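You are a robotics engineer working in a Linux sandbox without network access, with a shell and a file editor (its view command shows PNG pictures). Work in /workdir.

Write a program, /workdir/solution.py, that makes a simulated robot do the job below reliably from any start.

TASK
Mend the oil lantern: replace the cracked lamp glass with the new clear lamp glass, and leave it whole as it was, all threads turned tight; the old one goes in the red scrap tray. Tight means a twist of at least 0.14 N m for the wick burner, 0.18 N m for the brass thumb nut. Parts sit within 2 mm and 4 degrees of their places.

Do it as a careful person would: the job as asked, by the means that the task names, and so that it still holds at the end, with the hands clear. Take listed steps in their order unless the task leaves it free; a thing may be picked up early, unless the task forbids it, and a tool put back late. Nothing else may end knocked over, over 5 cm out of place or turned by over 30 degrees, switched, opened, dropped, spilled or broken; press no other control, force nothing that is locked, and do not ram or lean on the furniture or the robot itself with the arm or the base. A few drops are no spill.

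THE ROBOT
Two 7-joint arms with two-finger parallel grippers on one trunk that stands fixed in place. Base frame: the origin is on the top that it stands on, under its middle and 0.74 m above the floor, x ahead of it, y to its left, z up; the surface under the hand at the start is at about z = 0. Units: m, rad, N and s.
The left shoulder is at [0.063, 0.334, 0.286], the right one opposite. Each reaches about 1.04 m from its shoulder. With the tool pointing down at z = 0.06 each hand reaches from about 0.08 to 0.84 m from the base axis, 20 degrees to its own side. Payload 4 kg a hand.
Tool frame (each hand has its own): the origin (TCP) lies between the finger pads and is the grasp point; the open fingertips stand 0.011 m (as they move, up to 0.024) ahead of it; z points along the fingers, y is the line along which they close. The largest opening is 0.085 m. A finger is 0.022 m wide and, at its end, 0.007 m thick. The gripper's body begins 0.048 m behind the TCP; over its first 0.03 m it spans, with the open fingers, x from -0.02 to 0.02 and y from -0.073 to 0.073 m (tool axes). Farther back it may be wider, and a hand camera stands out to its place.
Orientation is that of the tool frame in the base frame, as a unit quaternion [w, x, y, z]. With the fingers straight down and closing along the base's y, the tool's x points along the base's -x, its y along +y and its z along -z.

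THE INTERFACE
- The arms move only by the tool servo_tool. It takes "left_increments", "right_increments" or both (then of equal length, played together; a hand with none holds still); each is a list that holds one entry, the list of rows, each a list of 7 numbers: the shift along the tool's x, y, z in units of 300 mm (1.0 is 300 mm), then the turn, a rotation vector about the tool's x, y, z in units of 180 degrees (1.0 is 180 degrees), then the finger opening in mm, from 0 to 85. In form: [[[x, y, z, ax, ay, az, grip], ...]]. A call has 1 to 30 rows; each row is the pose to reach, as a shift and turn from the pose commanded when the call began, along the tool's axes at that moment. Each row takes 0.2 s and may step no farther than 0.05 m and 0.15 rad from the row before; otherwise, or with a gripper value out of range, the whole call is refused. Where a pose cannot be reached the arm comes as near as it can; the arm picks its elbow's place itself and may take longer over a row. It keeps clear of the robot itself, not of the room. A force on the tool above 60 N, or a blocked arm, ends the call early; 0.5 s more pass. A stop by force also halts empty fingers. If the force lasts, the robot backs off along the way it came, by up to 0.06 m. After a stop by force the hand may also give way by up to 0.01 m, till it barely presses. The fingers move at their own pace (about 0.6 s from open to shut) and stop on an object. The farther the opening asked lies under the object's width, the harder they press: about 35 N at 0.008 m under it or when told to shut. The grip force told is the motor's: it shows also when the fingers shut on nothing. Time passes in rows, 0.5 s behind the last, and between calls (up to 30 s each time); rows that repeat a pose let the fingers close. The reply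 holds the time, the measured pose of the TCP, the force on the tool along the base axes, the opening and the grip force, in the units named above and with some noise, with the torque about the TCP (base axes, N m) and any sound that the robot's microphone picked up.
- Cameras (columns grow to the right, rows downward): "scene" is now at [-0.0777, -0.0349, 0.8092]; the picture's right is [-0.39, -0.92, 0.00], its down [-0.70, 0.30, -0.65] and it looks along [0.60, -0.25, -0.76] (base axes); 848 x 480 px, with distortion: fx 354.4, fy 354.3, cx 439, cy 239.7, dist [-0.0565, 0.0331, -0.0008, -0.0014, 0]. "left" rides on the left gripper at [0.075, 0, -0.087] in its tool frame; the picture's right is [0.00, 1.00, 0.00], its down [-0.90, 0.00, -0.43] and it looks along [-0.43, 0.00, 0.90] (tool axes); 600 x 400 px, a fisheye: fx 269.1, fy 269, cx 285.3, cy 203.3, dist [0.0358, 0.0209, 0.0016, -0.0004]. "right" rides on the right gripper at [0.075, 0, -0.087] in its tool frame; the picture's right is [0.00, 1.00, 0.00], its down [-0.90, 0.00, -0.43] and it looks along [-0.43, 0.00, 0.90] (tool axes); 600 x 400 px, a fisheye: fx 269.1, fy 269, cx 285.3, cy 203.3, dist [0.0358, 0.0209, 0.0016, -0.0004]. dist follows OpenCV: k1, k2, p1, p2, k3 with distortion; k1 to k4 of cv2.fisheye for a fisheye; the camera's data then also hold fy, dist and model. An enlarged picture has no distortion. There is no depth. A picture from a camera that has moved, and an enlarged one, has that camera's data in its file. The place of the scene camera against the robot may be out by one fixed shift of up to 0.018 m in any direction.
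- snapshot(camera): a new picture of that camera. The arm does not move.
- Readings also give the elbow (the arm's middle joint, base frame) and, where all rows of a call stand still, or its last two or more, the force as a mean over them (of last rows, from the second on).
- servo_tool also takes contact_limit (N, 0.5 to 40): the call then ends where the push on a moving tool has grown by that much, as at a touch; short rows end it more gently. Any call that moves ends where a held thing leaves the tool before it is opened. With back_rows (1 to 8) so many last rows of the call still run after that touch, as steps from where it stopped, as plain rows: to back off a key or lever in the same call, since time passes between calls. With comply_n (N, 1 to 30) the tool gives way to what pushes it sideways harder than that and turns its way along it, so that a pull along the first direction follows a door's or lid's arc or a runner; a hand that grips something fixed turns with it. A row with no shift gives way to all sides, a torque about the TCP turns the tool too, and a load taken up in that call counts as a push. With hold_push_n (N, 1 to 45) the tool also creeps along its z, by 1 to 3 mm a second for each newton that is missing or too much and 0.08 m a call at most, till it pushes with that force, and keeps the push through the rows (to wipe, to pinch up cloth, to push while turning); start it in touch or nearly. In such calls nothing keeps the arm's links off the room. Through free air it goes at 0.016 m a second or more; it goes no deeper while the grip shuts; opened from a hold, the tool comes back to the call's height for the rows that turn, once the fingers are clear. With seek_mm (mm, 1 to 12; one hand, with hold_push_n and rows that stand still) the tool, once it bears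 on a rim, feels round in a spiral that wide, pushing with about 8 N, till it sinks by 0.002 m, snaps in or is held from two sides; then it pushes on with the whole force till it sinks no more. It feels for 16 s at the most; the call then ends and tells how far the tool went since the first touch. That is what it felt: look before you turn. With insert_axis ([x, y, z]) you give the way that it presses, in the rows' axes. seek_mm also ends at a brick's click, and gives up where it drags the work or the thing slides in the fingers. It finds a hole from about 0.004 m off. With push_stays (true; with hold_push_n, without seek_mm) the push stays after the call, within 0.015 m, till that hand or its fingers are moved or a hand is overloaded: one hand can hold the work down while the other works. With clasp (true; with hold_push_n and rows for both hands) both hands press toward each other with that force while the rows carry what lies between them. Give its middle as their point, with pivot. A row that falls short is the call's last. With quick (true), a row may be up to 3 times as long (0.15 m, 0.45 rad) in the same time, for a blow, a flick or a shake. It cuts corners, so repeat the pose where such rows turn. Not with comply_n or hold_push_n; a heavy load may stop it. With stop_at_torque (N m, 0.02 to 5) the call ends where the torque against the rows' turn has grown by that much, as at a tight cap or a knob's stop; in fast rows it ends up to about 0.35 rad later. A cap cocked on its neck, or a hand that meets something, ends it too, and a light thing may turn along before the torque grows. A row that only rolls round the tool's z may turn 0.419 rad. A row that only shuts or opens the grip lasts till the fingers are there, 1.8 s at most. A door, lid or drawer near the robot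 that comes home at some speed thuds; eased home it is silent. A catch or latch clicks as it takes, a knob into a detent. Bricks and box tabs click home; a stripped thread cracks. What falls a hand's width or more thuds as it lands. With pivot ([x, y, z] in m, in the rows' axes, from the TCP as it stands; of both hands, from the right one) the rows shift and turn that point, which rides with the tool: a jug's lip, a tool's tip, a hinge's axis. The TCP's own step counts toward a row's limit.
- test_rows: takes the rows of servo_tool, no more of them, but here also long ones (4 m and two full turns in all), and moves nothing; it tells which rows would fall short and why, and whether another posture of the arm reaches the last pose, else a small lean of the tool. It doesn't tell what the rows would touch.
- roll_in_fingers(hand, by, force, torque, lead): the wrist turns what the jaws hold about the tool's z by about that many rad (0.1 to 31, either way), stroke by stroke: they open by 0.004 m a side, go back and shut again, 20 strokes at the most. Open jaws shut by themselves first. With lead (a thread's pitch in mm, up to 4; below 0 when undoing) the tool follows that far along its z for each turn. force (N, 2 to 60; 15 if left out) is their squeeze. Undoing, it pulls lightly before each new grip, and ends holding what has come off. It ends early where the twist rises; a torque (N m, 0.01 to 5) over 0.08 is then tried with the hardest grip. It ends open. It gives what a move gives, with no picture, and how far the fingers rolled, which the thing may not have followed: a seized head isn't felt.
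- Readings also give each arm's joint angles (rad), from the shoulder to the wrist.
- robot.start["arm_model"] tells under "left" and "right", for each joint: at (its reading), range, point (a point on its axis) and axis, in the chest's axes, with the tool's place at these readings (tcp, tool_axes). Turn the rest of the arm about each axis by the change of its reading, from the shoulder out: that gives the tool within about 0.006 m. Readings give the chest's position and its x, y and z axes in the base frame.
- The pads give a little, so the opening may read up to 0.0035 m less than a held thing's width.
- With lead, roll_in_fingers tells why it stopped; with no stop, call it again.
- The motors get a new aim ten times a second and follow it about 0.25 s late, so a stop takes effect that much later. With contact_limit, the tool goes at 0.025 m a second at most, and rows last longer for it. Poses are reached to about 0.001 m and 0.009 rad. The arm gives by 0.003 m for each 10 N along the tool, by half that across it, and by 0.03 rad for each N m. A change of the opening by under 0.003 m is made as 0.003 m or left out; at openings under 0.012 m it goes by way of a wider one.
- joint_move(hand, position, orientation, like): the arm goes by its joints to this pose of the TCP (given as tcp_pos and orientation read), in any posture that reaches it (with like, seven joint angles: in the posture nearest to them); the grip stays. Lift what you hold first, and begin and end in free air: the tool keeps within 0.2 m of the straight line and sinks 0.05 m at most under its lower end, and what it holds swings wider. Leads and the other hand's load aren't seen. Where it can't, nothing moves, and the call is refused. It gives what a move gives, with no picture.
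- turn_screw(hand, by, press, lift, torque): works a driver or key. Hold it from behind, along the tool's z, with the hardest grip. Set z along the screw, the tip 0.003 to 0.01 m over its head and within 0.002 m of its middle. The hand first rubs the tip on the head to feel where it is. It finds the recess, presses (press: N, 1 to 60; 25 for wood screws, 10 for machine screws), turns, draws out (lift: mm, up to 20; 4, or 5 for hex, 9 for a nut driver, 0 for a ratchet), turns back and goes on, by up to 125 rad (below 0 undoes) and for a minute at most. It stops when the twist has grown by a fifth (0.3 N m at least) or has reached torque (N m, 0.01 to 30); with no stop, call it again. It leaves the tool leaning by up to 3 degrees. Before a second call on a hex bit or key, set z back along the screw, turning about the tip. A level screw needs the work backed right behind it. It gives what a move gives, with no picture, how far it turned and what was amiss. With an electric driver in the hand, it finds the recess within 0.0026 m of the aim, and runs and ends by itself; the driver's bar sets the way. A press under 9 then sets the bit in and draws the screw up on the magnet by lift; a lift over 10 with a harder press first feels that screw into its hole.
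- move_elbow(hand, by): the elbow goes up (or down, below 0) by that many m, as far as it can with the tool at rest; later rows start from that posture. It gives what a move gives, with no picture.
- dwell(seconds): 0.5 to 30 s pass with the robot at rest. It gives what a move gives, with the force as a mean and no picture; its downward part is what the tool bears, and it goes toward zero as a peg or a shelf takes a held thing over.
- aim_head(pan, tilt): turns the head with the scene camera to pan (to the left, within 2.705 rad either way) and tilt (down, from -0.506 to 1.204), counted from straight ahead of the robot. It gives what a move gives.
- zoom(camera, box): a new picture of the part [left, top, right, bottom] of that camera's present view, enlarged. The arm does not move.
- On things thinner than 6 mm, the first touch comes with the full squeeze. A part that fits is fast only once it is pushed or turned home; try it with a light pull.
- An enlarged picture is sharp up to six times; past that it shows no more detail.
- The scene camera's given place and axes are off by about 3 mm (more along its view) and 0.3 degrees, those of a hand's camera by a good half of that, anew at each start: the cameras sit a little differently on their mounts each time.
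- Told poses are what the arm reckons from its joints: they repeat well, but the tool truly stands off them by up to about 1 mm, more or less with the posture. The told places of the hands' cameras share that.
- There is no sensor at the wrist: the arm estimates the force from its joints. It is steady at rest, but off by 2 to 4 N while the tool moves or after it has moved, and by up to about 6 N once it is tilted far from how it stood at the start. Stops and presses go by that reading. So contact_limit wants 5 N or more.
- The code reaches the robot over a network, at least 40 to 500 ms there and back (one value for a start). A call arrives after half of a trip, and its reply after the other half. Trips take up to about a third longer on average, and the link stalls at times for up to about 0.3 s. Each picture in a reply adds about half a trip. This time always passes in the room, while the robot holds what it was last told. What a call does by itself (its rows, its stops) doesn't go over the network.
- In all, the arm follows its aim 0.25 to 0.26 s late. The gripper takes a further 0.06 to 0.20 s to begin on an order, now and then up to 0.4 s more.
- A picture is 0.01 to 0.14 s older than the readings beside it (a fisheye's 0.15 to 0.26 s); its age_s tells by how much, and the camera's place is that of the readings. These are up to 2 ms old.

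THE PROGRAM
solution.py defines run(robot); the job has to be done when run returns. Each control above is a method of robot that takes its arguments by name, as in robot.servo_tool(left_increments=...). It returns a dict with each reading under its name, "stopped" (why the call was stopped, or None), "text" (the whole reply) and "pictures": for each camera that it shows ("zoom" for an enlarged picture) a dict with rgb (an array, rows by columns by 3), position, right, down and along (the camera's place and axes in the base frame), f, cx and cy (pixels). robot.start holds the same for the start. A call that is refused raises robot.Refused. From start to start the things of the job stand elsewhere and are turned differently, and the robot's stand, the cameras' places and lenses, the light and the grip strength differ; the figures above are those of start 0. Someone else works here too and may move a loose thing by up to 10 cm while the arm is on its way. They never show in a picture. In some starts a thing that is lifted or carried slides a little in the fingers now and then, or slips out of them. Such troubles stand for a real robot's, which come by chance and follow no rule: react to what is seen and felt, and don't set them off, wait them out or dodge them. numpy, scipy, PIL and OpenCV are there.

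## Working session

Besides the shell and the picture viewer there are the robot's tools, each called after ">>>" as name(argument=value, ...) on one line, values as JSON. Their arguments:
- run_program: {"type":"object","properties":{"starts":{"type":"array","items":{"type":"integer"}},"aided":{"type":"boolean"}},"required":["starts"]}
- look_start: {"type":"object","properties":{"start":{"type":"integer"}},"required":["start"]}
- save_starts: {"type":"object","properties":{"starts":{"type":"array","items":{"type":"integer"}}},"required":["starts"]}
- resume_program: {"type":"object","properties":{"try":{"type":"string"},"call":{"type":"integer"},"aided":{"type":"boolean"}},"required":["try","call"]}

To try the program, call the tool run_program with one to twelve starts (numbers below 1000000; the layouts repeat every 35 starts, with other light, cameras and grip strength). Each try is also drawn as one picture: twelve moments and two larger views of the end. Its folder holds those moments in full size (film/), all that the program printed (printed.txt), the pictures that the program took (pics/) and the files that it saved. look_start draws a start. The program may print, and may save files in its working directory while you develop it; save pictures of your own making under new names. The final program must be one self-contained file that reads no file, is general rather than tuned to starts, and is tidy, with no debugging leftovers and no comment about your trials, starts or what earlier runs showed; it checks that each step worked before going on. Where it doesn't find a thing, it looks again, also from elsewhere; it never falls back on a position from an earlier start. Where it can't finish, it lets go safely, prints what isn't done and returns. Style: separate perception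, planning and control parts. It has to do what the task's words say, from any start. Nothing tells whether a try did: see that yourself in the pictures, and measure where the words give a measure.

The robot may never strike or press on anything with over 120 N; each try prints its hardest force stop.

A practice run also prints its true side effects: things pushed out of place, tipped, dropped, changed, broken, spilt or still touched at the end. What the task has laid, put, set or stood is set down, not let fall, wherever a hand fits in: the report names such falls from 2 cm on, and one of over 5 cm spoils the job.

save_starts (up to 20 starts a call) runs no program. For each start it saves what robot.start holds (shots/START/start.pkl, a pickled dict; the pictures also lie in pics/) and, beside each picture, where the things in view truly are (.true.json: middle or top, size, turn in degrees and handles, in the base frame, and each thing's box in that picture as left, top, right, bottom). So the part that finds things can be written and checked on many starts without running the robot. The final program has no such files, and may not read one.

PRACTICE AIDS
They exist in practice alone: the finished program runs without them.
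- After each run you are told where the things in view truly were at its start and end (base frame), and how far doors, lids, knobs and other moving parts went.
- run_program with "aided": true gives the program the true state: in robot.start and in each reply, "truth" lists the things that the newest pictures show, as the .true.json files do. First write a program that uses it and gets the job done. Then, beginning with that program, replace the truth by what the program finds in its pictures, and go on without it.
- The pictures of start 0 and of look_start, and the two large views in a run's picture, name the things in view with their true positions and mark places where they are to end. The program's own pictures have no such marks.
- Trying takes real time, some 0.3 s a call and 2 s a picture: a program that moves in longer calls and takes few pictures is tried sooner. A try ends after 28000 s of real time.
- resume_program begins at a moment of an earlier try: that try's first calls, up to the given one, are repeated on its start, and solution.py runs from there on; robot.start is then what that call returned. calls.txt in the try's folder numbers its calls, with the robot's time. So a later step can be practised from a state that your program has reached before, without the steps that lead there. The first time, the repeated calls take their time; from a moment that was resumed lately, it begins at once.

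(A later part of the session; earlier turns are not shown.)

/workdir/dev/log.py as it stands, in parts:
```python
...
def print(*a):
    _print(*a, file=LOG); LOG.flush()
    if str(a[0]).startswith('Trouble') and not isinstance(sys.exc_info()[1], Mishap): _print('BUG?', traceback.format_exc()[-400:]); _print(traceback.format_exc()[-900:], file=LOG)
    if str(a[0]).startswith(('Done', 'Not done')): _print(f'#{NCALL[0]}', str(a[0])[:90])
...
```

>>> run_program(starts=[100,101,102,103,104,105,106,107,116,128,130,134])

```text
start 100: the program ran to its end; ended at 1026 s after 598 calls; force stops 0; side effects: none; picture: runs/026_start100/film.png
truly, at the start (base frame, m): clear lamp glass middle [0.515, -0.148, 0.045], turned 75.0 degrees; lantern hood middle [0.594, -0.297, 0.149], turned 135.0 degrees; brass thumb nut middle [0.629, -0.332, 0.147], turned 135.0 degrees; brass thumb nut middle [0.559, -0.262, 0.147], turned 135.0 degrees; cracked lamp glass middle [0.594, -0.297, 0.081], turned 135.0 degrees; red scrap tray top [0.743, -0.417, 0.004], turned 135.0 degrees; notched end panel middle [0.293, 0.004, 0.092], turned 135.0 degrees; lantern leaflet middle [0.375, -0.455, 0.133], turned 120.0 degrees; notched end panel middle [0.251, -0.039, 0.092], turned 135.0 degrees; clear wide panel middle [0.166, -0.124, 0.092], turned 135.0 degrees; clear wide panel middle [0.209, -0.081, 0.092], turned 135.0 degrees; grooved post middle [0.162, 0.067, 0.104], turned 135.0 degrees
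truly, at the end (base frame, m): clear lamp glass middle [0.592, -0.294, 0.081], turned 4.0 degrees; lantern hood middle [0.592, -0.295, 0.149], turned 131.0 degrees; wick burner middle [0.592, -0.295, 0.052], turned 132.0 degrees; brass thumb nut middle [0.625, -0.331, 0.147], turned 170.0 degrees; brass thumb nut middle [0.56, -0.258, 0.147], turned 91.0 degrees; cracked lamp glass middle [0.741, -0.419, 0.049], turned -135.0 degrees; red scrap tray top [0.743, -0.417, 0.004], turned 135.0 degrees; lantern tank middle [0.592, -0.295, 0.071], turned 132.0 degrees; lantern leaflet middle [0.375, -0.455, 0.133], turned 120.0 degrees; red scrap tray middle [0.743, -0.417, 0.015], turned 135.0 degrees; notched end panel middle [0.293, 0.004, 0.092], turned 135.0 degrees
Trouble: the thumb nut is not in the fingers
Done: the lantern is mended, and the cracked glass is in the scrap tray.

start 101: the program ran to its end; ended at 974 s after 550 calls; force stops 0; side effects: none; picture: runs/026_start101/film.png
truly, at the start (base frame, m): clear lamp glass middle [0.552, -0.181, 0.045], turned -39.0 degrees; lantern hood middle [0.594, -0.297, 0.149], turned 135.0 degrees; brass thumb nut middle [0.629, -0.332, 0.147], turned 135.0 degrees; brass thumb nut middle [0.559, -0.262, 0.147], turned 135.0 degrees; cracked lamp glass middle [0.594, -0.297, 0.081], turned 135.0 degrees; red scrap tray top [0.743, -0.417, 0.004], turned 135.0 degrees; lantern leaflet middle [0.433, -0.447, 0.133], turned 128.0 degrees; notched end panel middle [0.293, 0.004, 0.092], turned 135.0 degrees; notched end panel middle [0.251, -0.039, 0.092], turned 135.0 degrees; clear wide panel middle [0.209, -0.081, 0.092], turned 135.0 degrees; grooved post middle [0.162, 0.067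, 0.104], turned 135.0 degrees; lantern tank middle [0.594, -0.297, 0.071], turned 135.0 degrees; clear wide panel middle [0.166, -0.124, 0.092], turned 135.0 degrees
truly, at the end (base frame, m): clear lamp glass middle [0.593, -0.297, 0.081], turned -129.0 degrees; lantern hood middle [0.594, -0.297, 0.149], turned 134.0 degrees; wick burner middle [0.593, -0.297, 0.052], turned 133.0 degrees; brass thumb nut middle [0.627, -0.333, 0.147], turned 78.0 degrees; brass thumb nut middle [0.56, -0.262, 0.147], turned 104.0 degrees; cracked lamp glass middle [0.741, -0.417, 0.049], turned -135.0 degrees; red scrap tray top [0.743, -0.417, 0.004], turned 135.0 degrees; lantern leaflet middle [0.433, -0.447, 0.133], turned 128.0 degrees; lantern tank middle [0.593, -0.297, 0.071], turned 133.0 degrees; red scrap tray middle [0.743, -0.417, 0.015], turned 135.0 degrees; notched end panel middle [0.293, 0.004, 0.092], turned 135.0 degrees
Done: the lantern is mended, and the cracked glass is in the scrap tray.

start 102: the program ran to its end; ended at 883 s after 465 calls; force stops 0; side effects: none; picture: runs/026_start102/film.png
truly, at the start (base frame, m): clear lamp glass middle [0.289, -0.146, 0.045], turned 64.0 degrees; lantern hood middle [0.559, -0.262, 0.149], turned 135.0 degrees; brass thumb nut middle [0.593, -0.296, 0.147], turned 135.0 degrees; brass thumb nut middle [0.524, -0.227, 0.147], turned 135.0 degrees; cracked lamp glass middle [0.559, -0.262, 0.081], turned 135.0 degrees; red scrap tray top [0.707, -0.382, 0.004], turned 135.0 degrees; lantern leaflet middle [0.359, -0.495, 0.133], turned 140.0 degrees; lantern tank middle [0.559, -0.262, 0.071], turned 135.0 degrees; notched end panel middle [0.258, 0.039, 0.092], turned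 135.0 degrees; notched end panel middle [0.216, -0.003, 0.092], turned 135.0 degrees; red scrap tray middle [0.707, -0.382, 0.015], turned 135.0 degrees; clear wide panel middle [0.173, -0.046, 0.092], turned 135.0 degrees
truly, at the end (base frame, m): clear lamp glass middle [0.557, -0.262, 0.081], turned 19.0 degrees; lantern hood middle [0.557, -0.262, 0.149], turned 134.0 degrees; wick burner middle [0.558, -0.262, 0.052], turned 134.0 degrees; brass thumb nut middle [0.592, -0.297, 0.147], turned 156.0 degrees; brass thumb nut middle [0.523, -0.227, 0.147], turned 91.0 degrees; cracked lamp glass middle [0.706, -0.383, 0.049], turned -135.0 degrees; red scrap tray top [0.707, -0.382, 0.004], turned 135.0 degrees; lantern tank middle [0.558, -0.262, 0.071], turned 134.0 degrees; lantern leaflet middle [0.359, -0.495, 0.133], turned 140.0 degrees; red scrap tray middle [0.707, -0.382, 0.015], turned 135.0 degrees; notched end panel middle [0.258, 0.039, 0.092], turned 135.0 degrees
Done: the lantern is mended, and the cracked glass is in the scrap tray.

start 103: the program ran to its end; ended at 895 s after 482 calls; force stops 0; side effects: none; picture: runs/026_start103/film.png
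truly, at the start (base frame, m): clear lamp glass middle [0.465, -0.155, 0.045], turned -103.0 degrees; lantern hood middle [0.559, -0.262, 0.149], turned 135.0 degrees; brass thumb nut middle [0.593, -0.296, 0.147], turned 135.0 degrees; brass thumb nut middle [0.524, -0.227, 0.147], turned 135.0 degrees; cracked lamp glass middle [0.559, -0.262, 0.081], turned 135.0 degrees; red scrap tray top [0.707, -0.382, 0.004], turned 135.0 degrees; lantern leaflet middle [0.379, -0.485, 0.133], turned 125.0 degrees; notched end panel middle [0.258, 0.039, 0.092], turned 135.0 degrees; notched end panel middle [0.216, -0.003, 0.092], turned 135.0 degrees; lantern tank middle [0.559, -0.262, 0.071], turned 135.0 degrees; clear wide panel middle [0.173, -0.046, 0.092], turned 135.0 degrees
truly, at the end (base frame, m): clear lamp glass middle [0.556, -0.26, 0.081], turned -151.0 degrees; lantern hood middle [0.556, -0.261, 0.149], turned 132.0 degrees; wick burner middle [0.555, -0.26, 0.052], turned 132.0 degrees; brass thumb nut middle [0.588, -0.297, 0.147], turned 155.0 degrees; brass thumb nut middle [0.523, -0.224, 0.147], turned 95.0 degrees; cracked lamp glass middle [0.707, -0.38, 0.049], turned -135.0 degrees; red scrap tray top [0.707, -0.382, 0.004], turned 135.0 degrees; lantern tank middle [0.555, -0.26, 0.071], turned 132.0 degrees; lantern leaflet middle [0.379, -0.485, 0.133], turned 125.0 degrees; red scrap tray middle [0.707, -0.382, 0.015], turned 135.0 degrees; notched end panel middle [0.258, 0.039, 0.092], turned 135.0 degrees
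Trouble: the right arm was stopped: stopped in row 4 (right hand): the held thing left the tool; the commanded pose is now the measured one
Done: the lantern is mended, and the cracked glass is in the scrap tray.

start 104: the program ran to its end; ended at 936 s after 498 calls; force stops 0; side effects: none; picture: runs/026_start104/film.png
truly, at the start (base frame, m): clear lamp glass middle [0.538, -0.122, 0.045], turned 177.0 degrees; lantern hood middle [0.559, -0.262, 0.149], turned 135.0 degrees; brass thumb nut middle [0.593, -0.296, 0.147], turned 135.0 degrees; brass thumb nut middle [0.524, -0.227, 0.147], turned 135.0 degrees; cracked lamp glass middle [0.559, -0.262, 0.081], turned 135.0 degrees; red scrap tray top [0.707, -0.382, 0.004], turned 135.0 degrees; notched end panel middle [0.258, 0.039, 0.092], turned 135.0 degrees; lantern leaflet middle [0.448, -0.485, 0.133], turned 126.0 degrees; notched end panel middle [0.216, -0.004, 0.092], turned 135.0 degrees; clear wide panel middle [0.173, -0.046, 0.092], turned 135.0 degrees; clear wide panel middle [0.131, -0.088, 0.092], turned 135.0 degrees
truly, at the end (base frame, m): clear lamp glass middle [0.557, -0.262, 0.081], turned 85.0 degrees; lantern hood middle [0.558, -0.262, 0.149], turned 133.0 degrees; wick burner middle [0.558, -0.262, 0.052], turned 134.0 degrees; brass thumb nut middle [0.592, -0.298, 0.147], turned 98.0 degrees; brass thumb nut middle [0.524, -0.227, 0.147], turned 121.0 degrees; cracked lamp glass middle [0.707, -0.38, 0.049], turned -135.0 degrees; red scrap tray top [0.707, -0.382, 0.004], turned 135.0 degrees; lantern tank middle [0.558, -0.262, 0.071], turned 134.0 degrees; lantern leaflet middle [0.448, -0.485, 0.133], turned 126.0 degrees; red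 scrap tray middle [0.707, -0.382, 0.015], turned 135.0 degrees; notched end panel middle [0.258, 0.039, 0.092], turned 135.0 degrees
Done: the lantern is mended, and the cracked glass is in the scrap tray.

start 105: the program ran to its end; ended at 914 s after 521 calls; force stops 0; side effects: none; picture: runs/026_start105/film.png
truly, at the start (base frame, m): clear lamp glass middle [0.542, -0.116, 0.045], turned 154.0 degrees; lantern hood middle [0.559, -0.262, 0.149], turned 135.0 degrees; brass thumb nut middle [0.593, -0.296, 0.147], turned 135.0 degrees; brass thumb nut middle [0.524, -0.227, 0.147], turned 135.0 degrees; cracked lamp glass middle [0.559, -0.262, 0.081], turned 135.0 degrees; red scrap tray top [0.707, -0.382, 0.004], turned 135.0 degrees; lantern leaflet middle [0.371, -0.468, 0.133], turned 145.0 degrees; notched end panel middle [0.258, 0.039, 0.092], turned 135.0 degrees; notched end panel middle [0.216, -0.003, 0.092], turned 135.0 degrees; clear wide panel middle [0.173, -0.046, 0.092], turned 135.0 degrees
truly, at the end (base frame, m): clear lamp glass middle [0.558, -0.263, 0.081], turned 84.0 degrees; lantern hood middle [0.559, -0.263, 0.149], turned 134.0 degrees; wick burner middle [0.558, -0.263, 0.052], turned 135.0 degrees; brass thumb nut middle [0.593, -0.297, 0.147], turned 124.0 degrees; brass thumb nut middle [0.523, -0.228, 0.147], turned 164.0 degrees; cracked lamp glass middle [0.707, -0.381, 0.049], turned -135.0 degrees; red scrap tray top [0.707, -0.382, 0.004], turned 135.0 degrees; lantern tank middle [0.558, -0.263, 0.071], turned 135.0 degrees; lantern leaflet middle [0.371, -0.468, 0.133], turned 145.0 degrees; red scrap tray middle [0.707, -0.382, 0.015], turned 135.0 degrees; notched end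 panel middle [0.258, 0.039, 0.092], turned 135.0 degrees
Done: the lantern is mended, and the cracked glass is in the scrap tray.

start 106: the program ran to its end; ended at 853 s after 491 calls; force stops 0; side effects: none; picture: runs/026_start106/film.png
truly, at the start (base frame, m): clear lamp glass middle [0.46, -0.139, 0.045], turned 23.0 degrees; lantern hood middle [0.559, -0.262, 0.149], turned 135.0 degrees; brass thumb nut middle [0.593, -0.296, 0.147], turned 135.0 degrees; brass thumb nut middle [0.524, -0.227, 0.147], turned 135.0 degrees; cracked lamp glass middle [0.559, -0.262, 0.081], turned 135.0 degrees; red scrap tray top [0.707, -0.382, 0.004], turned 135.0 degrees; lantern leaflet middle [0.403, -0.427, 0.133], turned 129.0 degrees; notched end panel middle [0.258, 0.039, 0.092], turned 135.0 degrees; notched end panel middle [0.216, -0.003, 0.092], turned 135.0 degrees; clear wide panel middle [0.173, -0.046, 0.092], turned 135.0 degrees; clear wide panel middle [0.131, -0.088, 0.092], turned 135.0 degrees; lantern tank middle [0.559, -0.262, 0.071], turned 135.0 degrees
truly, at the end (base frame, m): clear lamp glass middle [0.557, -0.261, 0.081], turned -48.0 degrees; lantern hood middle [0.557, -0.261, 0.149], turned 132.0 degrees; wick burner middle [0.556, -0.261, 0.052], turned 132.0 degrees; brass thumb nut middle [0.589, -0.297, 0.147], turned 167.0 degrees; brass thumb nut middle [0.523, -0.224, 0.147], turned 72.0 degrees; cracked lamp glass middle [0.707, -0.382, 0.049], turned -135.0 degrees; red scrap tray top [0.707, -0.382, 0.004], turned 135.0 degrees; lantern leaflet middle [0.403, -0.427, 0.133], turned 129.0 degrees; lantern tank middle [0.556, -0.261, 0.071], turned 132.0 degrees; red scrap tray middle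 [0.707, -0.382, 0.015], turned 135.0 degrees; notched end panel middle [0.258, 0.039, 0.092], turned 135.0 degrees
Done: the lantern is mended, and the cracked glass is in the scrap tray.

start 107: the program ran to its end; ended at 884 s after 516 calls; force stops 0; side effects: none; picture: runs/026_start107/film.png
truly, at the start (base frame, m): clear lamp glass middle [0.493, -0.099, 0.045], turned -176.0 degrees; lantern hood middle [0.559, -0.262, 0.149], turned 135.0 degrees; brass thumb nut middle [0.593, -0.296, 0.147], turned 135.0 degrees; brass thumb nut middle [0.524, -0.227, 0.147], turned 135.0 degrees; cracked lamp glass middle [0.559, -0.262, 0.081], turned 135.0 degrees; red scrap tray top [0.707, -0.382, 0.004], turned 135.0 degrees; lantern leaflet middle [0.455, -0.485, 0.133], turned 119.0 degrees; notched end panel middle [0.258, 0.039, 0.092], turned 135.0 degrees; notched end panel middle [0.216, -0.003, 0.092], turned 135.0 degrees; clear wide panel middle [0.131, -0.088, 0.092], turned 135.0 degrees; clear wide panel middle [0.173, -0.046, 0.092], turned 135.0 degrees; lantern tank middle [0.559, -0.262, 0.071], turned 135.0 degrees
truly, at the end (base frame, m): clear lamp glass middle [0.559, -0.262, 0.081], turned 116.0 degrees; lantern hood middle [0.559, -0.263, 0.149], turned 133.0 degrees; wick burner middle [0.558, -0.262, 0.052], turned 134.0 degrees; brass thumb nut middle [0.592, -0.298, 0.147], turned 20.0 degrees; brass thumb nut middle [0.524, -0.227, 0.147], turned 134.0 degrees; cracked lamp glass middle [0.706, -0.381, 0.049], turned -135.0 degrees; red scrap tray top [0.707, -0.382, 0.004], turned 135.0 degrees; lantern tank middle [0.558, -0.262, 0.071], turned 134.0 degrees; lantern leaflet middle [0.455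, -0.485, 0.133], turned 119.0 degrees; red scrap tray middle [0.707, -0.382, 0.015], turned 135.0 degrees; notched end panel middle [0.258, 0.039, 0.092], turned 135.0 degrees
Done: the lantern is mended, and the cracked glass is in the scrap tray.

start 116: the program ran to its end; ended at 889 s after 468 calls; force stops 0; side effects: none; picture: runs/026_start116/film.png
truly, at the start (base frame, m): clear lamp glass middle [0.516, -0.167, 0.045], turned -26.0 degrees; lantern hood middle [0.594, -0.297, 0.149], turned 135.0 degrees; brass thumb nut middle [0.629, -0.332, 0.147], turned 135.0 degrees; brass thumb nut middle [0.559, -0.262, 0.147], turned 135.0 degrees; cracked lamp glass middle [0.594, -0.297, 0.081], turned 135.0 degrees; red scrap tray top [0.743, -0.417, 0.004], turned 135.0 degrees; lantern leaflet middle [0.461, -0.442, 0.133], turned 133.0 degrees; notched end panel middle [0.293, 0.004, 0.092], turned 135.0 degrees; notched end panel middle [0.251, -0.039, 0.092], turned 135.0 degrees; lantern tank middle [0.594, -0.297, 0.071], turned 135.0 degrees; clear wide panel middle [0.209, -0.081, 0.092], turned 135.0 degrees; grooved post middle [0.162, 0.067, 0.104], turned 135.0 degrees; clear wide panel middle [0.166, -0.124, 0.092], turned 135.0 degrees
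truly, at the end (base frame, m): clear lamp glass middle [0.592, -0.297, 0.081], turned -73.0 degrees; lantern hood middle [0.593, -0.298, 0.149], turned 133.0 degrees; wick burner middle [0.592, -0.297, 0.052], turned 133.0 degrees; brass thumb nut middle [0.626, -0.333, 0.147], turned 142.0 degrees; brass thumb nut middle [0.558, -0.262, 0.147], turned 116.0 degrees; cracked lamp glass middle [0.74, -0.418, 0.049], turned -135.0 degrees; red scrap tray top [0.743, -0.417, 0.004], turned 135.0 degrees; lantern leaflet middle [0.461, -0.442, 0.133], turned 133.0 degrees; lantern tank middle [0.592, -0.297, 0.071], turned 133.0 degrees; red scrap tray middle [0.743, -0.417, 0.015], turned 135.0 degrees; notched end panel middle [0.293, 0.004, 0.092], turned 135.0 degrees
Done: the lantern is mended, and the cracked glass is in the scrap tray.

start 128: the program ran to its end; ended at 962 s after 559 calls; force stops 0; side effects: none; picture: runs/026_start128/film.png
truly, at the start (base frame, m): clear lamp glass middle [0.541, -0.138, 0.045], turned -74.0 degrees; lantern hood middle [0.594, -0.297, 0.149], turned 135.0 degrees; brass thumb nut middle [0.629, -0.332, 0.147], turned 135.0 degrees; brass thumb nut middle [0.559, -0.262, 0.147], turned 135.0 degrees; cracked lamp glass middle [0.594, -0.297, 0.081], turned 135.0 degrees; red scrap tray top [0.742, -0.417, 0.004], turned 135.0 degrees; lantern leaflet middle [0.39, -0.466, 0.133], turned 146.0 degrees; notched end panel middle [0.293, 0.004, 0.092], turned 135.0 degrees; notched end panel middle [0.251, -0.039, 0.092], turned 135.0 degrees; clear wide panel middle [0.209, -0.081, 0.092], turned 135.0 degrees; lantern tank middle [0.594, -0.297, 0.071], turned 135.0 degrees; grooved post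 middle [0.162, 0.067, 0.104], turned 135.0 degrees
truly, at the end (base frame, m): clear lamp glass middle [0.593, -0.296, 0.081], turned -144.0 degrees; lantern hood middle [0.593, -0.298, 0.149], turned 132.0 degrees; wick burner middle [0.593, -0.297, 0.052], turned 133.0 degrees; brass thumb nut middle [0.626, -0.333, 0.147], turned 101.0 degrees; brass thumb nut middle [0.559, -0.261, 0.147], turned 32.0 degrees; cracked lamp glass middle [0.741, -0.418, 0.049], turned -135.0 degrees; red scrap tray top [0.742, -0.417, 0.004], turned 135.0 degrees; lantern tank middle [0.593, -0.297, 0.071], turned 133.0 degrees; lantern leaflet middle [0.39, -0.466, 0.133], turned 146.0 degrees; red scrap tray middle [0.742, -0.417, 0.015], turned 135.0 degrees; notched end panel middle [0.293, 0.004, 0.092], turned 135.0 degrees
Done: the lantern is mended, and the cracked glass is in the scrap tray.

start 130: the program ran to its end; ended at 296 s after 315 calls; force stops 0; side effects: none; picture: runs/026_start130/film.png
truly, at the start (base frame, m): clear lamp glass middle [0.432, -0.088, 0.045], turned -120.0 degrees; lantern hood middle [0.594, -0.297, 0.149], turned 135.0 degrees; brass thumb nut middle [0.629, -0.332, 0.147], turned 135.0 degrees; brass thumb nut middle [0.559, -0.262, 0.147], turned 135.0 degrees; cracked lamp glass middle [0.594, -0.297, 0.081], turned 135.0 degrees; red scrap tray top [0.743, -0.417, 0.004], turned 135.0 degrees; notched end panel middle [0.293, 0.004, 0.092], turned 135.0 degrees; lantern leaflet middle [0.381, -0.478, 0.133], turned 120.0 degrees; notched end panel middle [0.251, -0.039, 0.092], turned 135.0 degrees; clear wide panel middle [0.209, -0.081, 0.092], turned 135.0 degrees; grooved post middle [0.162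, 0.067, 0.104], turned 135.0 degrees
truly, at the end (base frame, m): clear lamp glass middle [0.432, -0.088, 0.045], turned -120.0 degrees; lantern hood middle [0.594, -0.297, 0.149], turned 135.0 degrees; brass thumb nut middle [0.629, -0.332, 0.147], turned 135.0 degrees; brass thumb nut middle [0.559, -0.262, 0.147], turned 135.0 degrees; cracked lamp glass middle [0.594, -0.297, 0.081], turned 135.0 degrees; red scrap tray top [0.743, -0.417, 0.004], turned 135.0 degrees; lantern tank middle [0.594, -0.297, 0.071], turned 135.0 degrees; red scrap tray middle [0.743, -0.417, 0.015], turned 135.0 degrees; notched end panel middle [0.293, 0.004, 0.092], turned 135.0 degrees
Trouble: the thumb nut is not on the lantern
Trouble: the thumb nut was not found
Trouble: the thumb nut was not found
Trouble: the thumb nut was not found
Trouble: the thumb nut was not found
Trouble: the thumb nut was not found
Trouble: the thumb nut was not found
Trouble: the thumb nut was not found
Not done: the cracked glass is not in the scrap tray; the clear glass is not fitted; the wick burner is not known to be tight; the thumb nuts are not both tight; the lantern has not passed its last check.

start 134: the program ran to its end; ended at 1008 s after 482 calls; force stops 0; side effects: none; picture: runs/026_start134/film.png
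truly, at the start (base frame, m): clear lamp glass middle [0.506, -0.202, 0.045], turned -3.0 degrees; lantern hood middle [0.594, -0.297, 0.149], turned 135.0 degrees; brass thumb nut middle [0.629, -0.332, 0.147], turned 135.0 degrees; brass thumb nut middle [0.559, -0.262, 0.147], turned 135.0 degrees; cracked lamp glass middle [0.594, -0.297, 0.081], turned 135.0 degrees; red scrap tray top [0.742, -0.417, 0.004], turned 135.0 degrees; lantern leaflet middle [0.488, -0.541, 0.133], turned 152.0 degrees; notched end panel middle [0.293, 0.004, 0.092], turned 135.0 degrees; notched end panel middle [0.251, -0.039, 0.092], turned 135.0 degrees; clear wide panel middle [0.209, -0.081, 0.092], turned 135.0 degrees; lantern tank middle [0.594, -0.297, 0.071], turned 135.0 degrees; clear wide panel middle [0.166, -0.124, 0.092], turned 135.0 degrees; grooved post middle [0.162, 0.067, 0.104], turned 135.0 degrees
truly, at the end (base frame, m): clear lamp glass middle [0.592, -0.297, 0.081], turned -27.0 degrees; lantern hood middle [0.593, -0.297, 0.149], turned 133.0 degrees; wick burner middle [0.593, -0.297, 0.052], turned 133.0 degrees; brass thumb nut middle [0.626, -0.333, 0.147], turned 88.0 degrees; brass thumb nut middle [0.559, -0.261, 0.147], turned 156.0 degrees; cracked lamp glass middle [0.741, -0.418, 0.049], turned -136.0 degrees; red scrap tray top [0.742, -0.417, 0.004], turned 135.0 degrees; lantern tank middle [0.593, -0.297, 0.071], turned 133.0 degrees; lantern leaflet middle [0.488, -0.541, 0.133], turned 152.0 degrees; red scrap tray middle [0.742, -0.417, 0.015], turned 135.0 degrees; notched end panel middle [0.293, 0.004, 0.092], turned 135.0 degrees
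Done: the lantern is mended, and the cracked glass is in the scrap tray.
```

```bash
cd /workdir && cp solution.py old/solution_026.py; ls runs/026_start130 runs/026_start130/pics | head -60; sed -n 1,70p runs/026_start130/calls.txt | cut -c1-260
```

```text
runs/026_start130:
calls.txt
film
film.png
pics
printed.txt
solution.py

runs/026_start130/pics:
000_left.json
000_left.png
000_right.json
000_right.png
000_scene.json
000_scene.png
008_right.json
008_right.png
011_zoom.json
011_zoom.png
013_zoom.json
013_zoom.png
016_zoom.json
016_zoom.png
019_right.json
019_right.png
020_zoom.json
020_zoom.png
021_zoom.json
021_zoom.png
025_right.json
025_right.png
029_right.json
029_right.png
035_zoom.json
035_zoom.png
051_right.json
051_right.png
052_zoom.json
052_zoom.png
053_zoom.json
053_zoom.png
054_zoom.json
054_zoom.png
055_zoom.json
055_zoom.png
057_zoom.json
057_zoom.png
060_right.json
060_right.png
061_zoom.json
061_zoom.png
062_zoom.json
062_zoom.png
063_zoom.json
063_zoom.png
064_zoom.json
064_zoom.png
066_zoom.json
066_zoom.png
070_right.json
1 1.6 s servo_tool
2 12.6 s joint_move
3 13.8 s servo_tool
4 22.8 s joint_move
5 23.8 s servo_tool
6 24.0 s snapshot
7 30.8 s servo_tool
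8 30.9 s zoom
9 34.4 s servo_tool
10 34.5 s zoom
11 38.0 s servo_tool
12 38.1 s zoom
13 38.8 s test_rows
14 42.4 s servo_tool
15 42.5 s snapshot
16 42.9 s zoom
17 43.4 s zoom
18 44.1 s test_rows
19 47.4 s servo_tool
20 47.5 s snapshot
21 49.2 s servo_tool
22 50.3 s servo_tool
23 50.4 s snapshot
24 51.9 s servo_tool
25 53.8 s servo_tool
26 55.4 s servo_tool
27 56.9 s servo_tool
28 57.0 s zoom
29 58.8 s servo_tool
30 59.8 s servo_tool
31 61.6 s servo_tool
32 63.0 s servo_tool
33 65.1 s servo_tool
34 66.3 s servo_tool
35 67.3 s servo_tool
36 68.8 s servo_tool
37 72.7 s servo_tool
38 72.8 s test_rows
39 73.9 s servo_tool
40 75.8 s servo_tool
41 76.1 s snapshot
42 76.5 s zoom
43 77.0 s zoom
44 77.6 s zoom
45 78.2 s zoom
46 78.9 s zoom
47 79.5 s test_rows
48 81.2 s servo_tool
49 81.3 s snapshot
50 81.6 s zoom
51 82.2 s zoom
52 82.7 s zoom
53 83.3 s zoom
54 83.9 s zoom
55 84.3 s test_rows
56 84.4 s test_rows
57 86.9 s servo_tool
58 87.0 s snapshot
59 87.2 s zoom
60 87.9 s zoom
61 88.4 s zoom
62 89.0 s zoom
63 89.7 s zoom
64 90.3 s test_rows
65 93.3 s servo_tool
66 93.5 s snapshot
67 93.8 s zoom
68 94.2 s zoom
69 94.9 s zoom
70 95.6 s zoom
```

View /workdir/runs/026_start130/film.png

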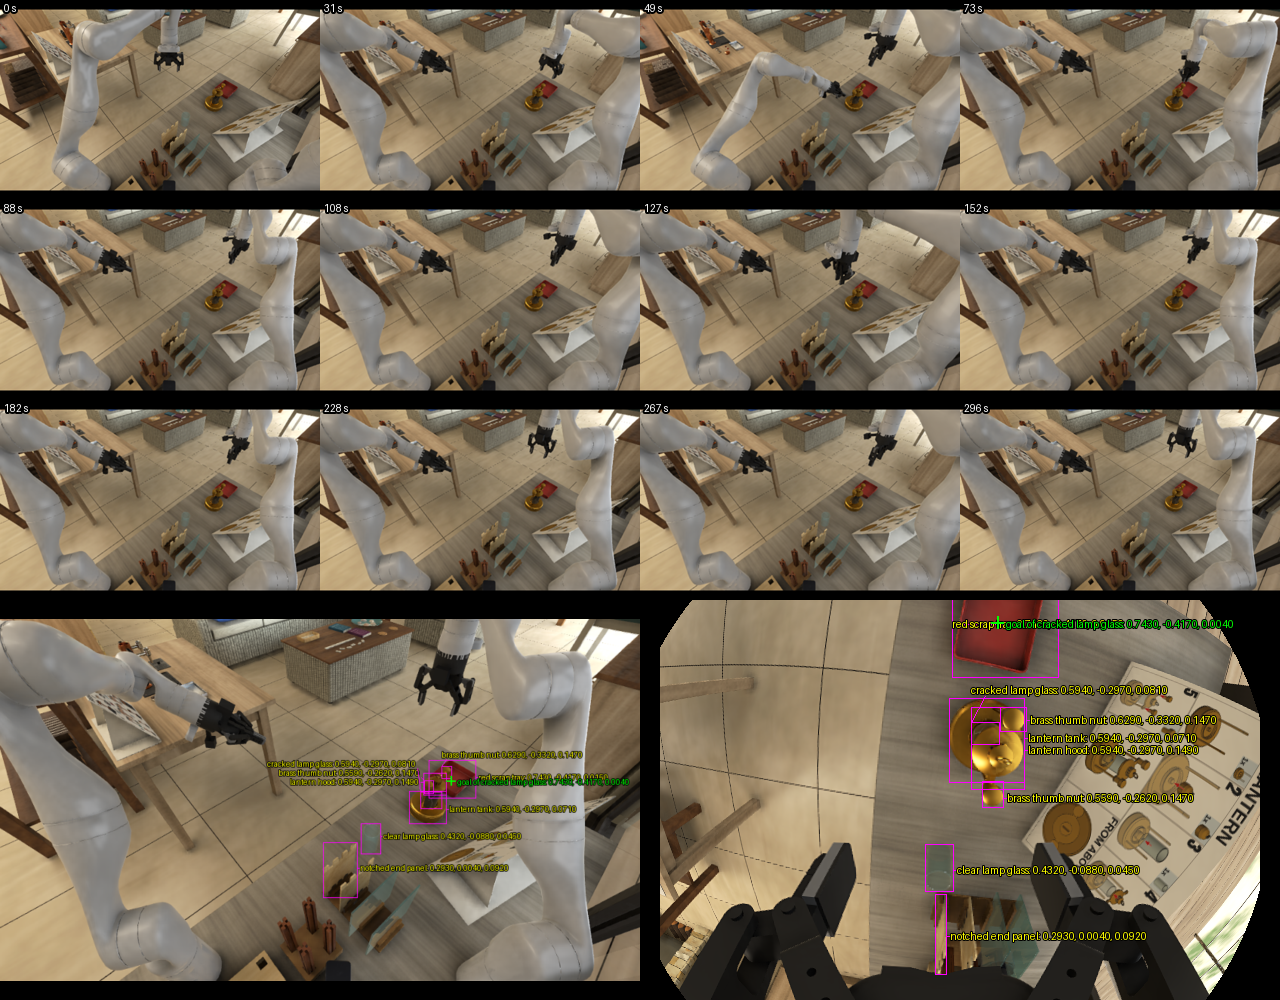

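```bash
cd /workdir && cat dev/log.py | head -80; cat > solution.py <<'EOF'
def run(robot):
    print(robot.start["text"]); print(robot.start["stopped"])
    print(robot.dwell(seconds=1)["text"])
EOF
```

```text
# ---------------- DEV ONLY ----------------
import pickle, time, traceback, os, sys
np.set_printoptions(precision=1, suppress=True, linewidth=220)
LOG = open('log.txt', 'a')
_print = print
def print(*a):
    _print(*a, file=LOG); LOG.flush()
    if str(a[0]).startswith('Trouble') and not isinstance(sys.exc_info()[1], Mishap): _print('BUG?', traceback.format_exc()[-400:]); _print(traceback.format_exc()[-900:], file=LOG)
    if str(a[0]).startswith(('Done', 'Not done')): _print(f'#{NCALL[0]}', str(a[0])[:90])
M = None
RESUME = None
def T(): return round(M.right.readings['time_s'])
def things():
    t = M.right.readings.get('truth', []) if M else []
    return t.get('things', t) if isinstance(t, dict) else t
def truth_of(name, near):
    c = [t for t in things() if name in t['name'] and 'centre' in t]
    return min(c, key=lambda t: np.linalg.norm(np.array(t['centre']) - near)) if c else None
NAMES = {'thumb nut': 'nut', 'hood': 'hood', 'cracked glass': 'cracked', 'clear glass': 'clear lamp', 'lantern': 'tank', 'scrap tray': 'tray'}
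def note(*a): print(f'  #{NCALL[0]} t{T()}', *a)
_call = Hand.call
NCALL = [0]
def call(self, tool, **kw):
    try: r = _call(self, tool, **kw)
    except Exception as e:
        print('REFUSED', tool, repr(e)[:200]); raise
    NCALL[0] += 1
    std = ('time_s', 'left_', 'right_', 'chest', 'head pan', 'left joints allow', 'right joints allow', 'every row is in')
    ex = [l for l in r['text'].split('\n') if l and not l.startswith(std + ('hardest press', 'stops so far'))]
    if tool not in ('zoom', 'snapshot') and (r['stopped'] or ex):
        why = (r['stopped'] or '').replace('the force on the tool changed by as much as', 'contact')
        if 'contact was asked' in why: why = 'contact'
        note(f'{self.side} z{self.pose.p[2]*1000:.1f}', why[:110], '|', str([e for e in ex if not e.startswith('stopped')])[:200])
    return r
Hand.call = call
_view = Eye.view
def view(self, picture, load=True):
    v = _view(self, picture, load)
    if self.hand.side == 'right' and M:
        pickle.dump(dict(picture, rgb=cv2.imencode('.png', picture['rgb'])[1], tcp=(v.tool.p, v.tool.R), fingers=v.fingers, mount=self.mount, truth=things(), state=state_of(M, False)), open(f'v{NCALL[0]:03d}.pkl', 'wb'))
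    return v
Eye.view = view
def pk(p): return None if p is None else (p.p, p.R)
def state_of(m, maps=True):
    s = m.scene
    return dict(things=[dict(state=t.state, pose=pk(t.pose), **({k: getattr(t, k) for k in ('lift', 'top')} if t in s.parts else {})) for t in (s.lantern, s.tray, *s.parts)],
                table=None if s.table is None else np.packbits(s.table), tall=None if s.tall is None else np.packbits(s.tall), hold=pk(s.hold), flags=(s.steadied, s.burner_tight, s.checked), mount=m.eye.mount,
                hands=[(pk(h.aim), h.gape) for h in (m.left, m.right)])
def restore(s, d):
    for t, e in zip((s.lantern, s.tray, *s.parts), d['things']):
        t.__dict__.update(e); t.pose = e['pose'] and Pose(*e['pose'])
    s.table, s.tall = (None if d[k] is None else np.unpackbits(d[k])[:GRID[..., 0].size].reshape(GRID.shape[:2]).astype(bool) for k in ('table', 'tall'))
    s.hold = d['hold'] and Pose(*d['hold']); s.steadied, s.burner_tight, s.checked = d['flags']
def wrap(name, after):
    f = getattr(Mender, name)
    def g(self, *a, **k):
        r = f(self, *a, **k); after(self, r, *a); return r
    setattr(Mender, name, g)
_do = Mender.do
def do(self, action, thing):
    print(f'#{NCALL[0]} t{T()} == {action} {thing.name}'); pickle.dump(state_of(self), open(f's{NCALL[0]:03d}.pkl', 'wb')); _do(self, action, thing)
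Mender.do = do
def lantern_note(self, *a):
    L = self.scene.lantern.pose; t = truth_of('tank', L.p)
    note('lantern', L.p[:2] * 1000, round(L.yaw, 1), *(['true', t['centre'][:2], t['yaw'], t['tilt']] if t else []))
wrap('measure_lantern', lantern_note); wrap('calibrate', lantern_note)
def survey_note(self, r):
    out = []
    for p in self.scene.loose[1:]:
        t = truth_of(NAMES[p.name], p.middle)
        out.append(f"{p.name} {(p.middle[:2] * 1000).round()} t{p.pose.tilt:.0f}" + (f"/{t['tilt']} err {apart(np.array(t['centre']), p.middle) * 1000:.1f}" if t else ''))
    note('survey', '; '.join(out))
wrap('survey', survey_note)
def inspect_note(self, r, part):
    tool = self.right.pose; t = truth_of(NAMES[part.name], tool.p)
    note(f'inhand {part.name}', part.middle * 1000, f'sw {swing_of(part):.1f} y{(tool @ part.pose).yaw % 180:.0f} F {self.right.read("grip_force")}', *(['true', tool.inverse().place(np.array(t['centre'])) * 1000, t['tilt'], t['yaw'] % 180] if t else []))
wrap('inspect', inspect_note)
_fl = Mender.feel_lift
```

>>> resume_program(try="026_start130", call=31)

```text
start 130: the program ran to its end; ended at 63 s after 1 calls; force stops 0; side effects: ln tank is still touched; ln nut0 is still touched; picture: runs/027_start130/film.png
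truly, at the start (base frame, m): clear lamp glass middle [0.432, -0.088, 0.045], turned -120.0 degrees; lantern hood middle [0.594, -0.297, 0.149], turned 135.0 degrees; brass thumb nut middle [0.629, -0.332, 0.147], turned 135.0 degrees; brass thumb nut middle [0.559, -0.262, 0.147], turned 135.0 degrees; cracked lamp glass middle [0.594, -0.297, 0.081], turned 135.0 degrees; red scrap tray top [0.743, -0.417, 0.004], turned 135.0 degrees; notched end panel middle [0.293, 0.004, 0.092], turned 135.0 degrees; lantern leaflet middle [0.381, -0.478, 0.133], turned 120.0 degrees; notched end panel middle [0.251, -0.039, 0.092], turned 135.0 degrees; clear wide panel middle [0.209, -0.081, 0.092], turned 135.0 degrees; grooved post middle [0.162, 0.067, 0.104], turned 135.0 degrees
truly, at the end (base frame, m): clear lamp glass middle [0.432, -0.088, 0.045], turned -120.0 degrees; lantern hood middle [0.594, -0.297, 0.149], turned 135.0 degrees; brass thumb nut middle [0.629, -0.332, 0.147], turned 135.0 degrees; brass thumb nut middle [0.559, -0.262, 0.147], turned 135.0 degrees; cracked lamp glass middle [0.594, -0.297, 0.081], turned 135.0 degrees; red scrap tray top [0.743, -0.417, 0.004], turned 135.0 degrees; lantern tank middle [0.594, -0.297, 0.071], turned 135.0 degrees; red scrap tray middle [0.743, -0.417, 0.015], turned 135.0 degrees; lantern leaflet middle [0.381, -0.478, 0.133], turned 120.0 degrees; notched end panel middle [0.293, 0.004, 0.092], turned 135.0 degrees; notched end panel middle [0.251, -0.039, 0.092], turned 135.0 degrees
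time_s: 61.6
left_tcp_pos: [0.6285, -0.2474, 0.0583]
left_orientation: [0.347, 0.599, 0.649, -0.315]
left_ft_force: [-6.1, 1.7, 19.1]
left_still pressing with: 20
left_moment: [0.66, -0.1, 0.37]
left_opening: 0.0
left_grip_force: 25.1
left_joint angles: [0.456, 1.222, -0.176, 1.058, -1.234, 0.66, -1.168]
left_elbow: [0.4171, 0.1612, 0.431]
right_tcp_pos: [0.6304, -0.3308, 0.1889]
right_orientation: [0.0, 0.991, 0.131, 0.005]
right_ft_force: [-2.6, -0.1, 6.8]
right_moment: [0.18, 0.15, 0.17]
right_opening: 0.0
right_grip_force: 25.0
right_joint angles: [0.099, 0.705, 0.201, 1.223, -0.141, 1.216, 0.365]
right_elbow: [0.3329, -0.3081, 0.6049]
right joints allow a turn about the tool's z of: [3.84, -3.316]
chest position: [-0.0003, 0.0001, 0.2857]
chest axes: [[1.0, 0.0, 0.0005], [0.0, 1.0, -0.0002], [-0.0005, 0.0002, 1.0]]
head pan, tilt: [0.049, 0.853]
None
time_s: 63.2
left_tcp_pos: [0.6285, -0.2474, 0.0583]
left_orientation: [0.347, 0.599, 0.65, -0.315]
left_ft_force: [-5.9, 1.7, 19.2]
left_mean force: [-6.08, 1.75, 19.14]
left_still pressing with: 20
left_moment: [0.65, -0.1, 0.24]
left_opening: 0.0
left_grip_force: 24.5
left_joint angles: [0.456, 1.222, -0.178, 1.058, -1.236, 0.66, -1.168]
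left_elbow: [0.4171, 0.1612, 0.431]
right_tcp_pos: [0.6304, -0.3308, 0.1888]
right_orientation: [0.0, 0.991, 0.131, 0.005]
right_ft_force: [-2.6, -0.2, 7.2]
right_mean force: [-2.59, -0.13, 7.0]
right_moment: [0.17, 0.18, 0.18]
right_opening: 0.0
right_grip_force: 24.9
right_joint angles: [0.099, 0.705, 0.201, 1.223, -0.141, 1.216, 0.365]
right_elbow: [0.3329, -0.3081, 0.6049]
chest position: [-0.0003, 0.0002, 0.2857]
chest axes: [[1.0, 0.0, 0.0005], [0.0, 1.0, -0.0002], [-0.0005, 0.0002, 1.0]]
head pan, tilt: [0.049, 0.853]
```

>>> resume_program(try="026_start130", call=30)

```text
start 130: the program ran to its end; ended at 61 s after 1 calls; force stops 0; side effects: ln tank is still touched; picture: runs/028_start130/film.png
truly, at the start (base frame, m): clear lamp glass middle [0.432, -0.088, 0.045], turned -120.0 degrees; lantern hood middle [0.594, -0.297, 0.149], turned 135.0 degrees; brass thumb nut middle [0.629, -0.332, 0.147], turned 135.0 degrees; brass thumb nut middle [0.559, -0.262, 0.147], turned 135.0 degrees; cracked lamp glass middle [0.594, -0.297, 0.081], turned 135.0 degrees; red scrap tray top [0.743, -0.417, 0.004], turned 135.0 degrees; notched end panel middle [0.293, 0.004, 0.092], turned 135.0 degrees; lantern leaflet middle [0.381, -0.478, 0.133], turned 120.0 degrees; notched end panel middle [0.251, -0.039, 0.092], turned 135.0 degrees; clear wide panel middle [0.209, -0.081, 0.092], turned 135.0 degrees; grooved post middle [0.162, 0.067, 0.104], turned 135.0 degrees
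truly, at the end (base frame, m): clear lamp glass middle [0.432, -0.088, 0.045], turned -120.0 degrees; lantern hood middle [0.594, -0.297, 0.149], turned 135.0 degrees; brass thumb nut middle [0.629, -0.332, 0.147], turned 135.0 degrees; brass thumb nut middle [0.559, -0.262, 0.147], turned 135.0 degrees; cracked lamp glass middle [0.594, -0.297, 0.081], turned 135.0 degrees; red scrap tray top [0.743, -0.417, 0.004], turned 135.0 degrees; lantern tank middle [0.594, -0.297, 0.071], turned 135.0 degrees; red scrap tray middle [0.743, -0.417, 0.015], turned 135.0 degrees; lantern leaflet middle [0.381, -0.478, 0.133], turned 120.0 degrees; notched end panel middle [0.293, 0.004, 0.092], turned 135.0 degrees; notched end panel middle [0.251, -0.039, 0.092], turned 135.0 degrees
time_s: 59.8
left_tcp_pos: [0.6285, -0.2474, 0.0583]
left_orientation: [0.347, 0.599, 0.649, -0.315]
left_ft_force: [-6.3, 1.9, 19.2]
left_still pressing with: 20
left_moment: [0.66, -0.1, 0.36]
left_opening: 0.0
left_grip_force: 25.1
left_joint angles: [0.456, 1.222, -0.178, 1.058, -1.234, 0.66, -1.168]
left_elbow: [0.4171, 0.1612, 0.431]
right_tcp_pos: [0.6303, -0.3307, 0.1985]
right_orientation: [-0.001, 0.991, 0.131, 0.004]
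right_ft_force: [-1.3, 0.3, 0.3]
right_moment: [0.09, 0.07, 0.1]
right_opening: 0.0
right_grip_force: 28.2
right_joint angles: [0.099, 0.698, 0.202, 1.206, -0.14, 1.243, 0.365]
right_elbow: [0.3299, -0.3081, 0.6079]
right joints allow a turn about the tool's z of: [3.84, -3.316]
chest position: [-0.0003, 0.0001, 0.2857]
chest axes: [[1.0, 0.0, 0.0003], [0.0, 1.0, -0.0001], [-0.0003, 0.0001, 1.0]]
head pan, tilt: [0.049, 0.853]
None
time_s: 61.4
left_tcp_pos: [0.6285, -0.2474, 0.0583]
left_orientation: [0.347, 0.599, 0.649, -0.315]
left_ft_force: [-5.7, 1.3, 19.0]
left_mean force: [-6.12, 1.82, 19.27]
left_still pressing with: 20
left_moment: [0.64, -0.12, 0.34]
left_opening: 0.0
left_grip_force: 24.5
left_joint angles: [0.456, 1.222, -0.178, 1.058, -1.234, 0.66, -1.168]
left_elbow: [0.4171, 0.1612, 0.431]
right_tcp_pos: [0.6303, -0.3307, 0.1987]
right_orientation: [-0.001, 0.991, 0.131, 0.005]
right_ft_force: [-1.3, 0.2, 0.2]
right_mean force: [-1.25, 0.27, 0.32]
right_moment: [0.1, 0.08, 0.1]
right_opening: 0.0
right_grip_force: 28.1
right_joint angles: [0.099, 0.696, 0.202, 1.206, -0.14, 1.243, 0.365]
right_elbow: [0.3299, -0.3081, 0.6079]
chest position: [-0.0003, 0.0001, 0.2857]
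chest axes: [[1.0, 0.0, 0.0003], [0.0, 1.0, -0.0001], [-0.0003, 0.0001, 1.0]]
head pan, tilt: [0.049, 0.853]
```

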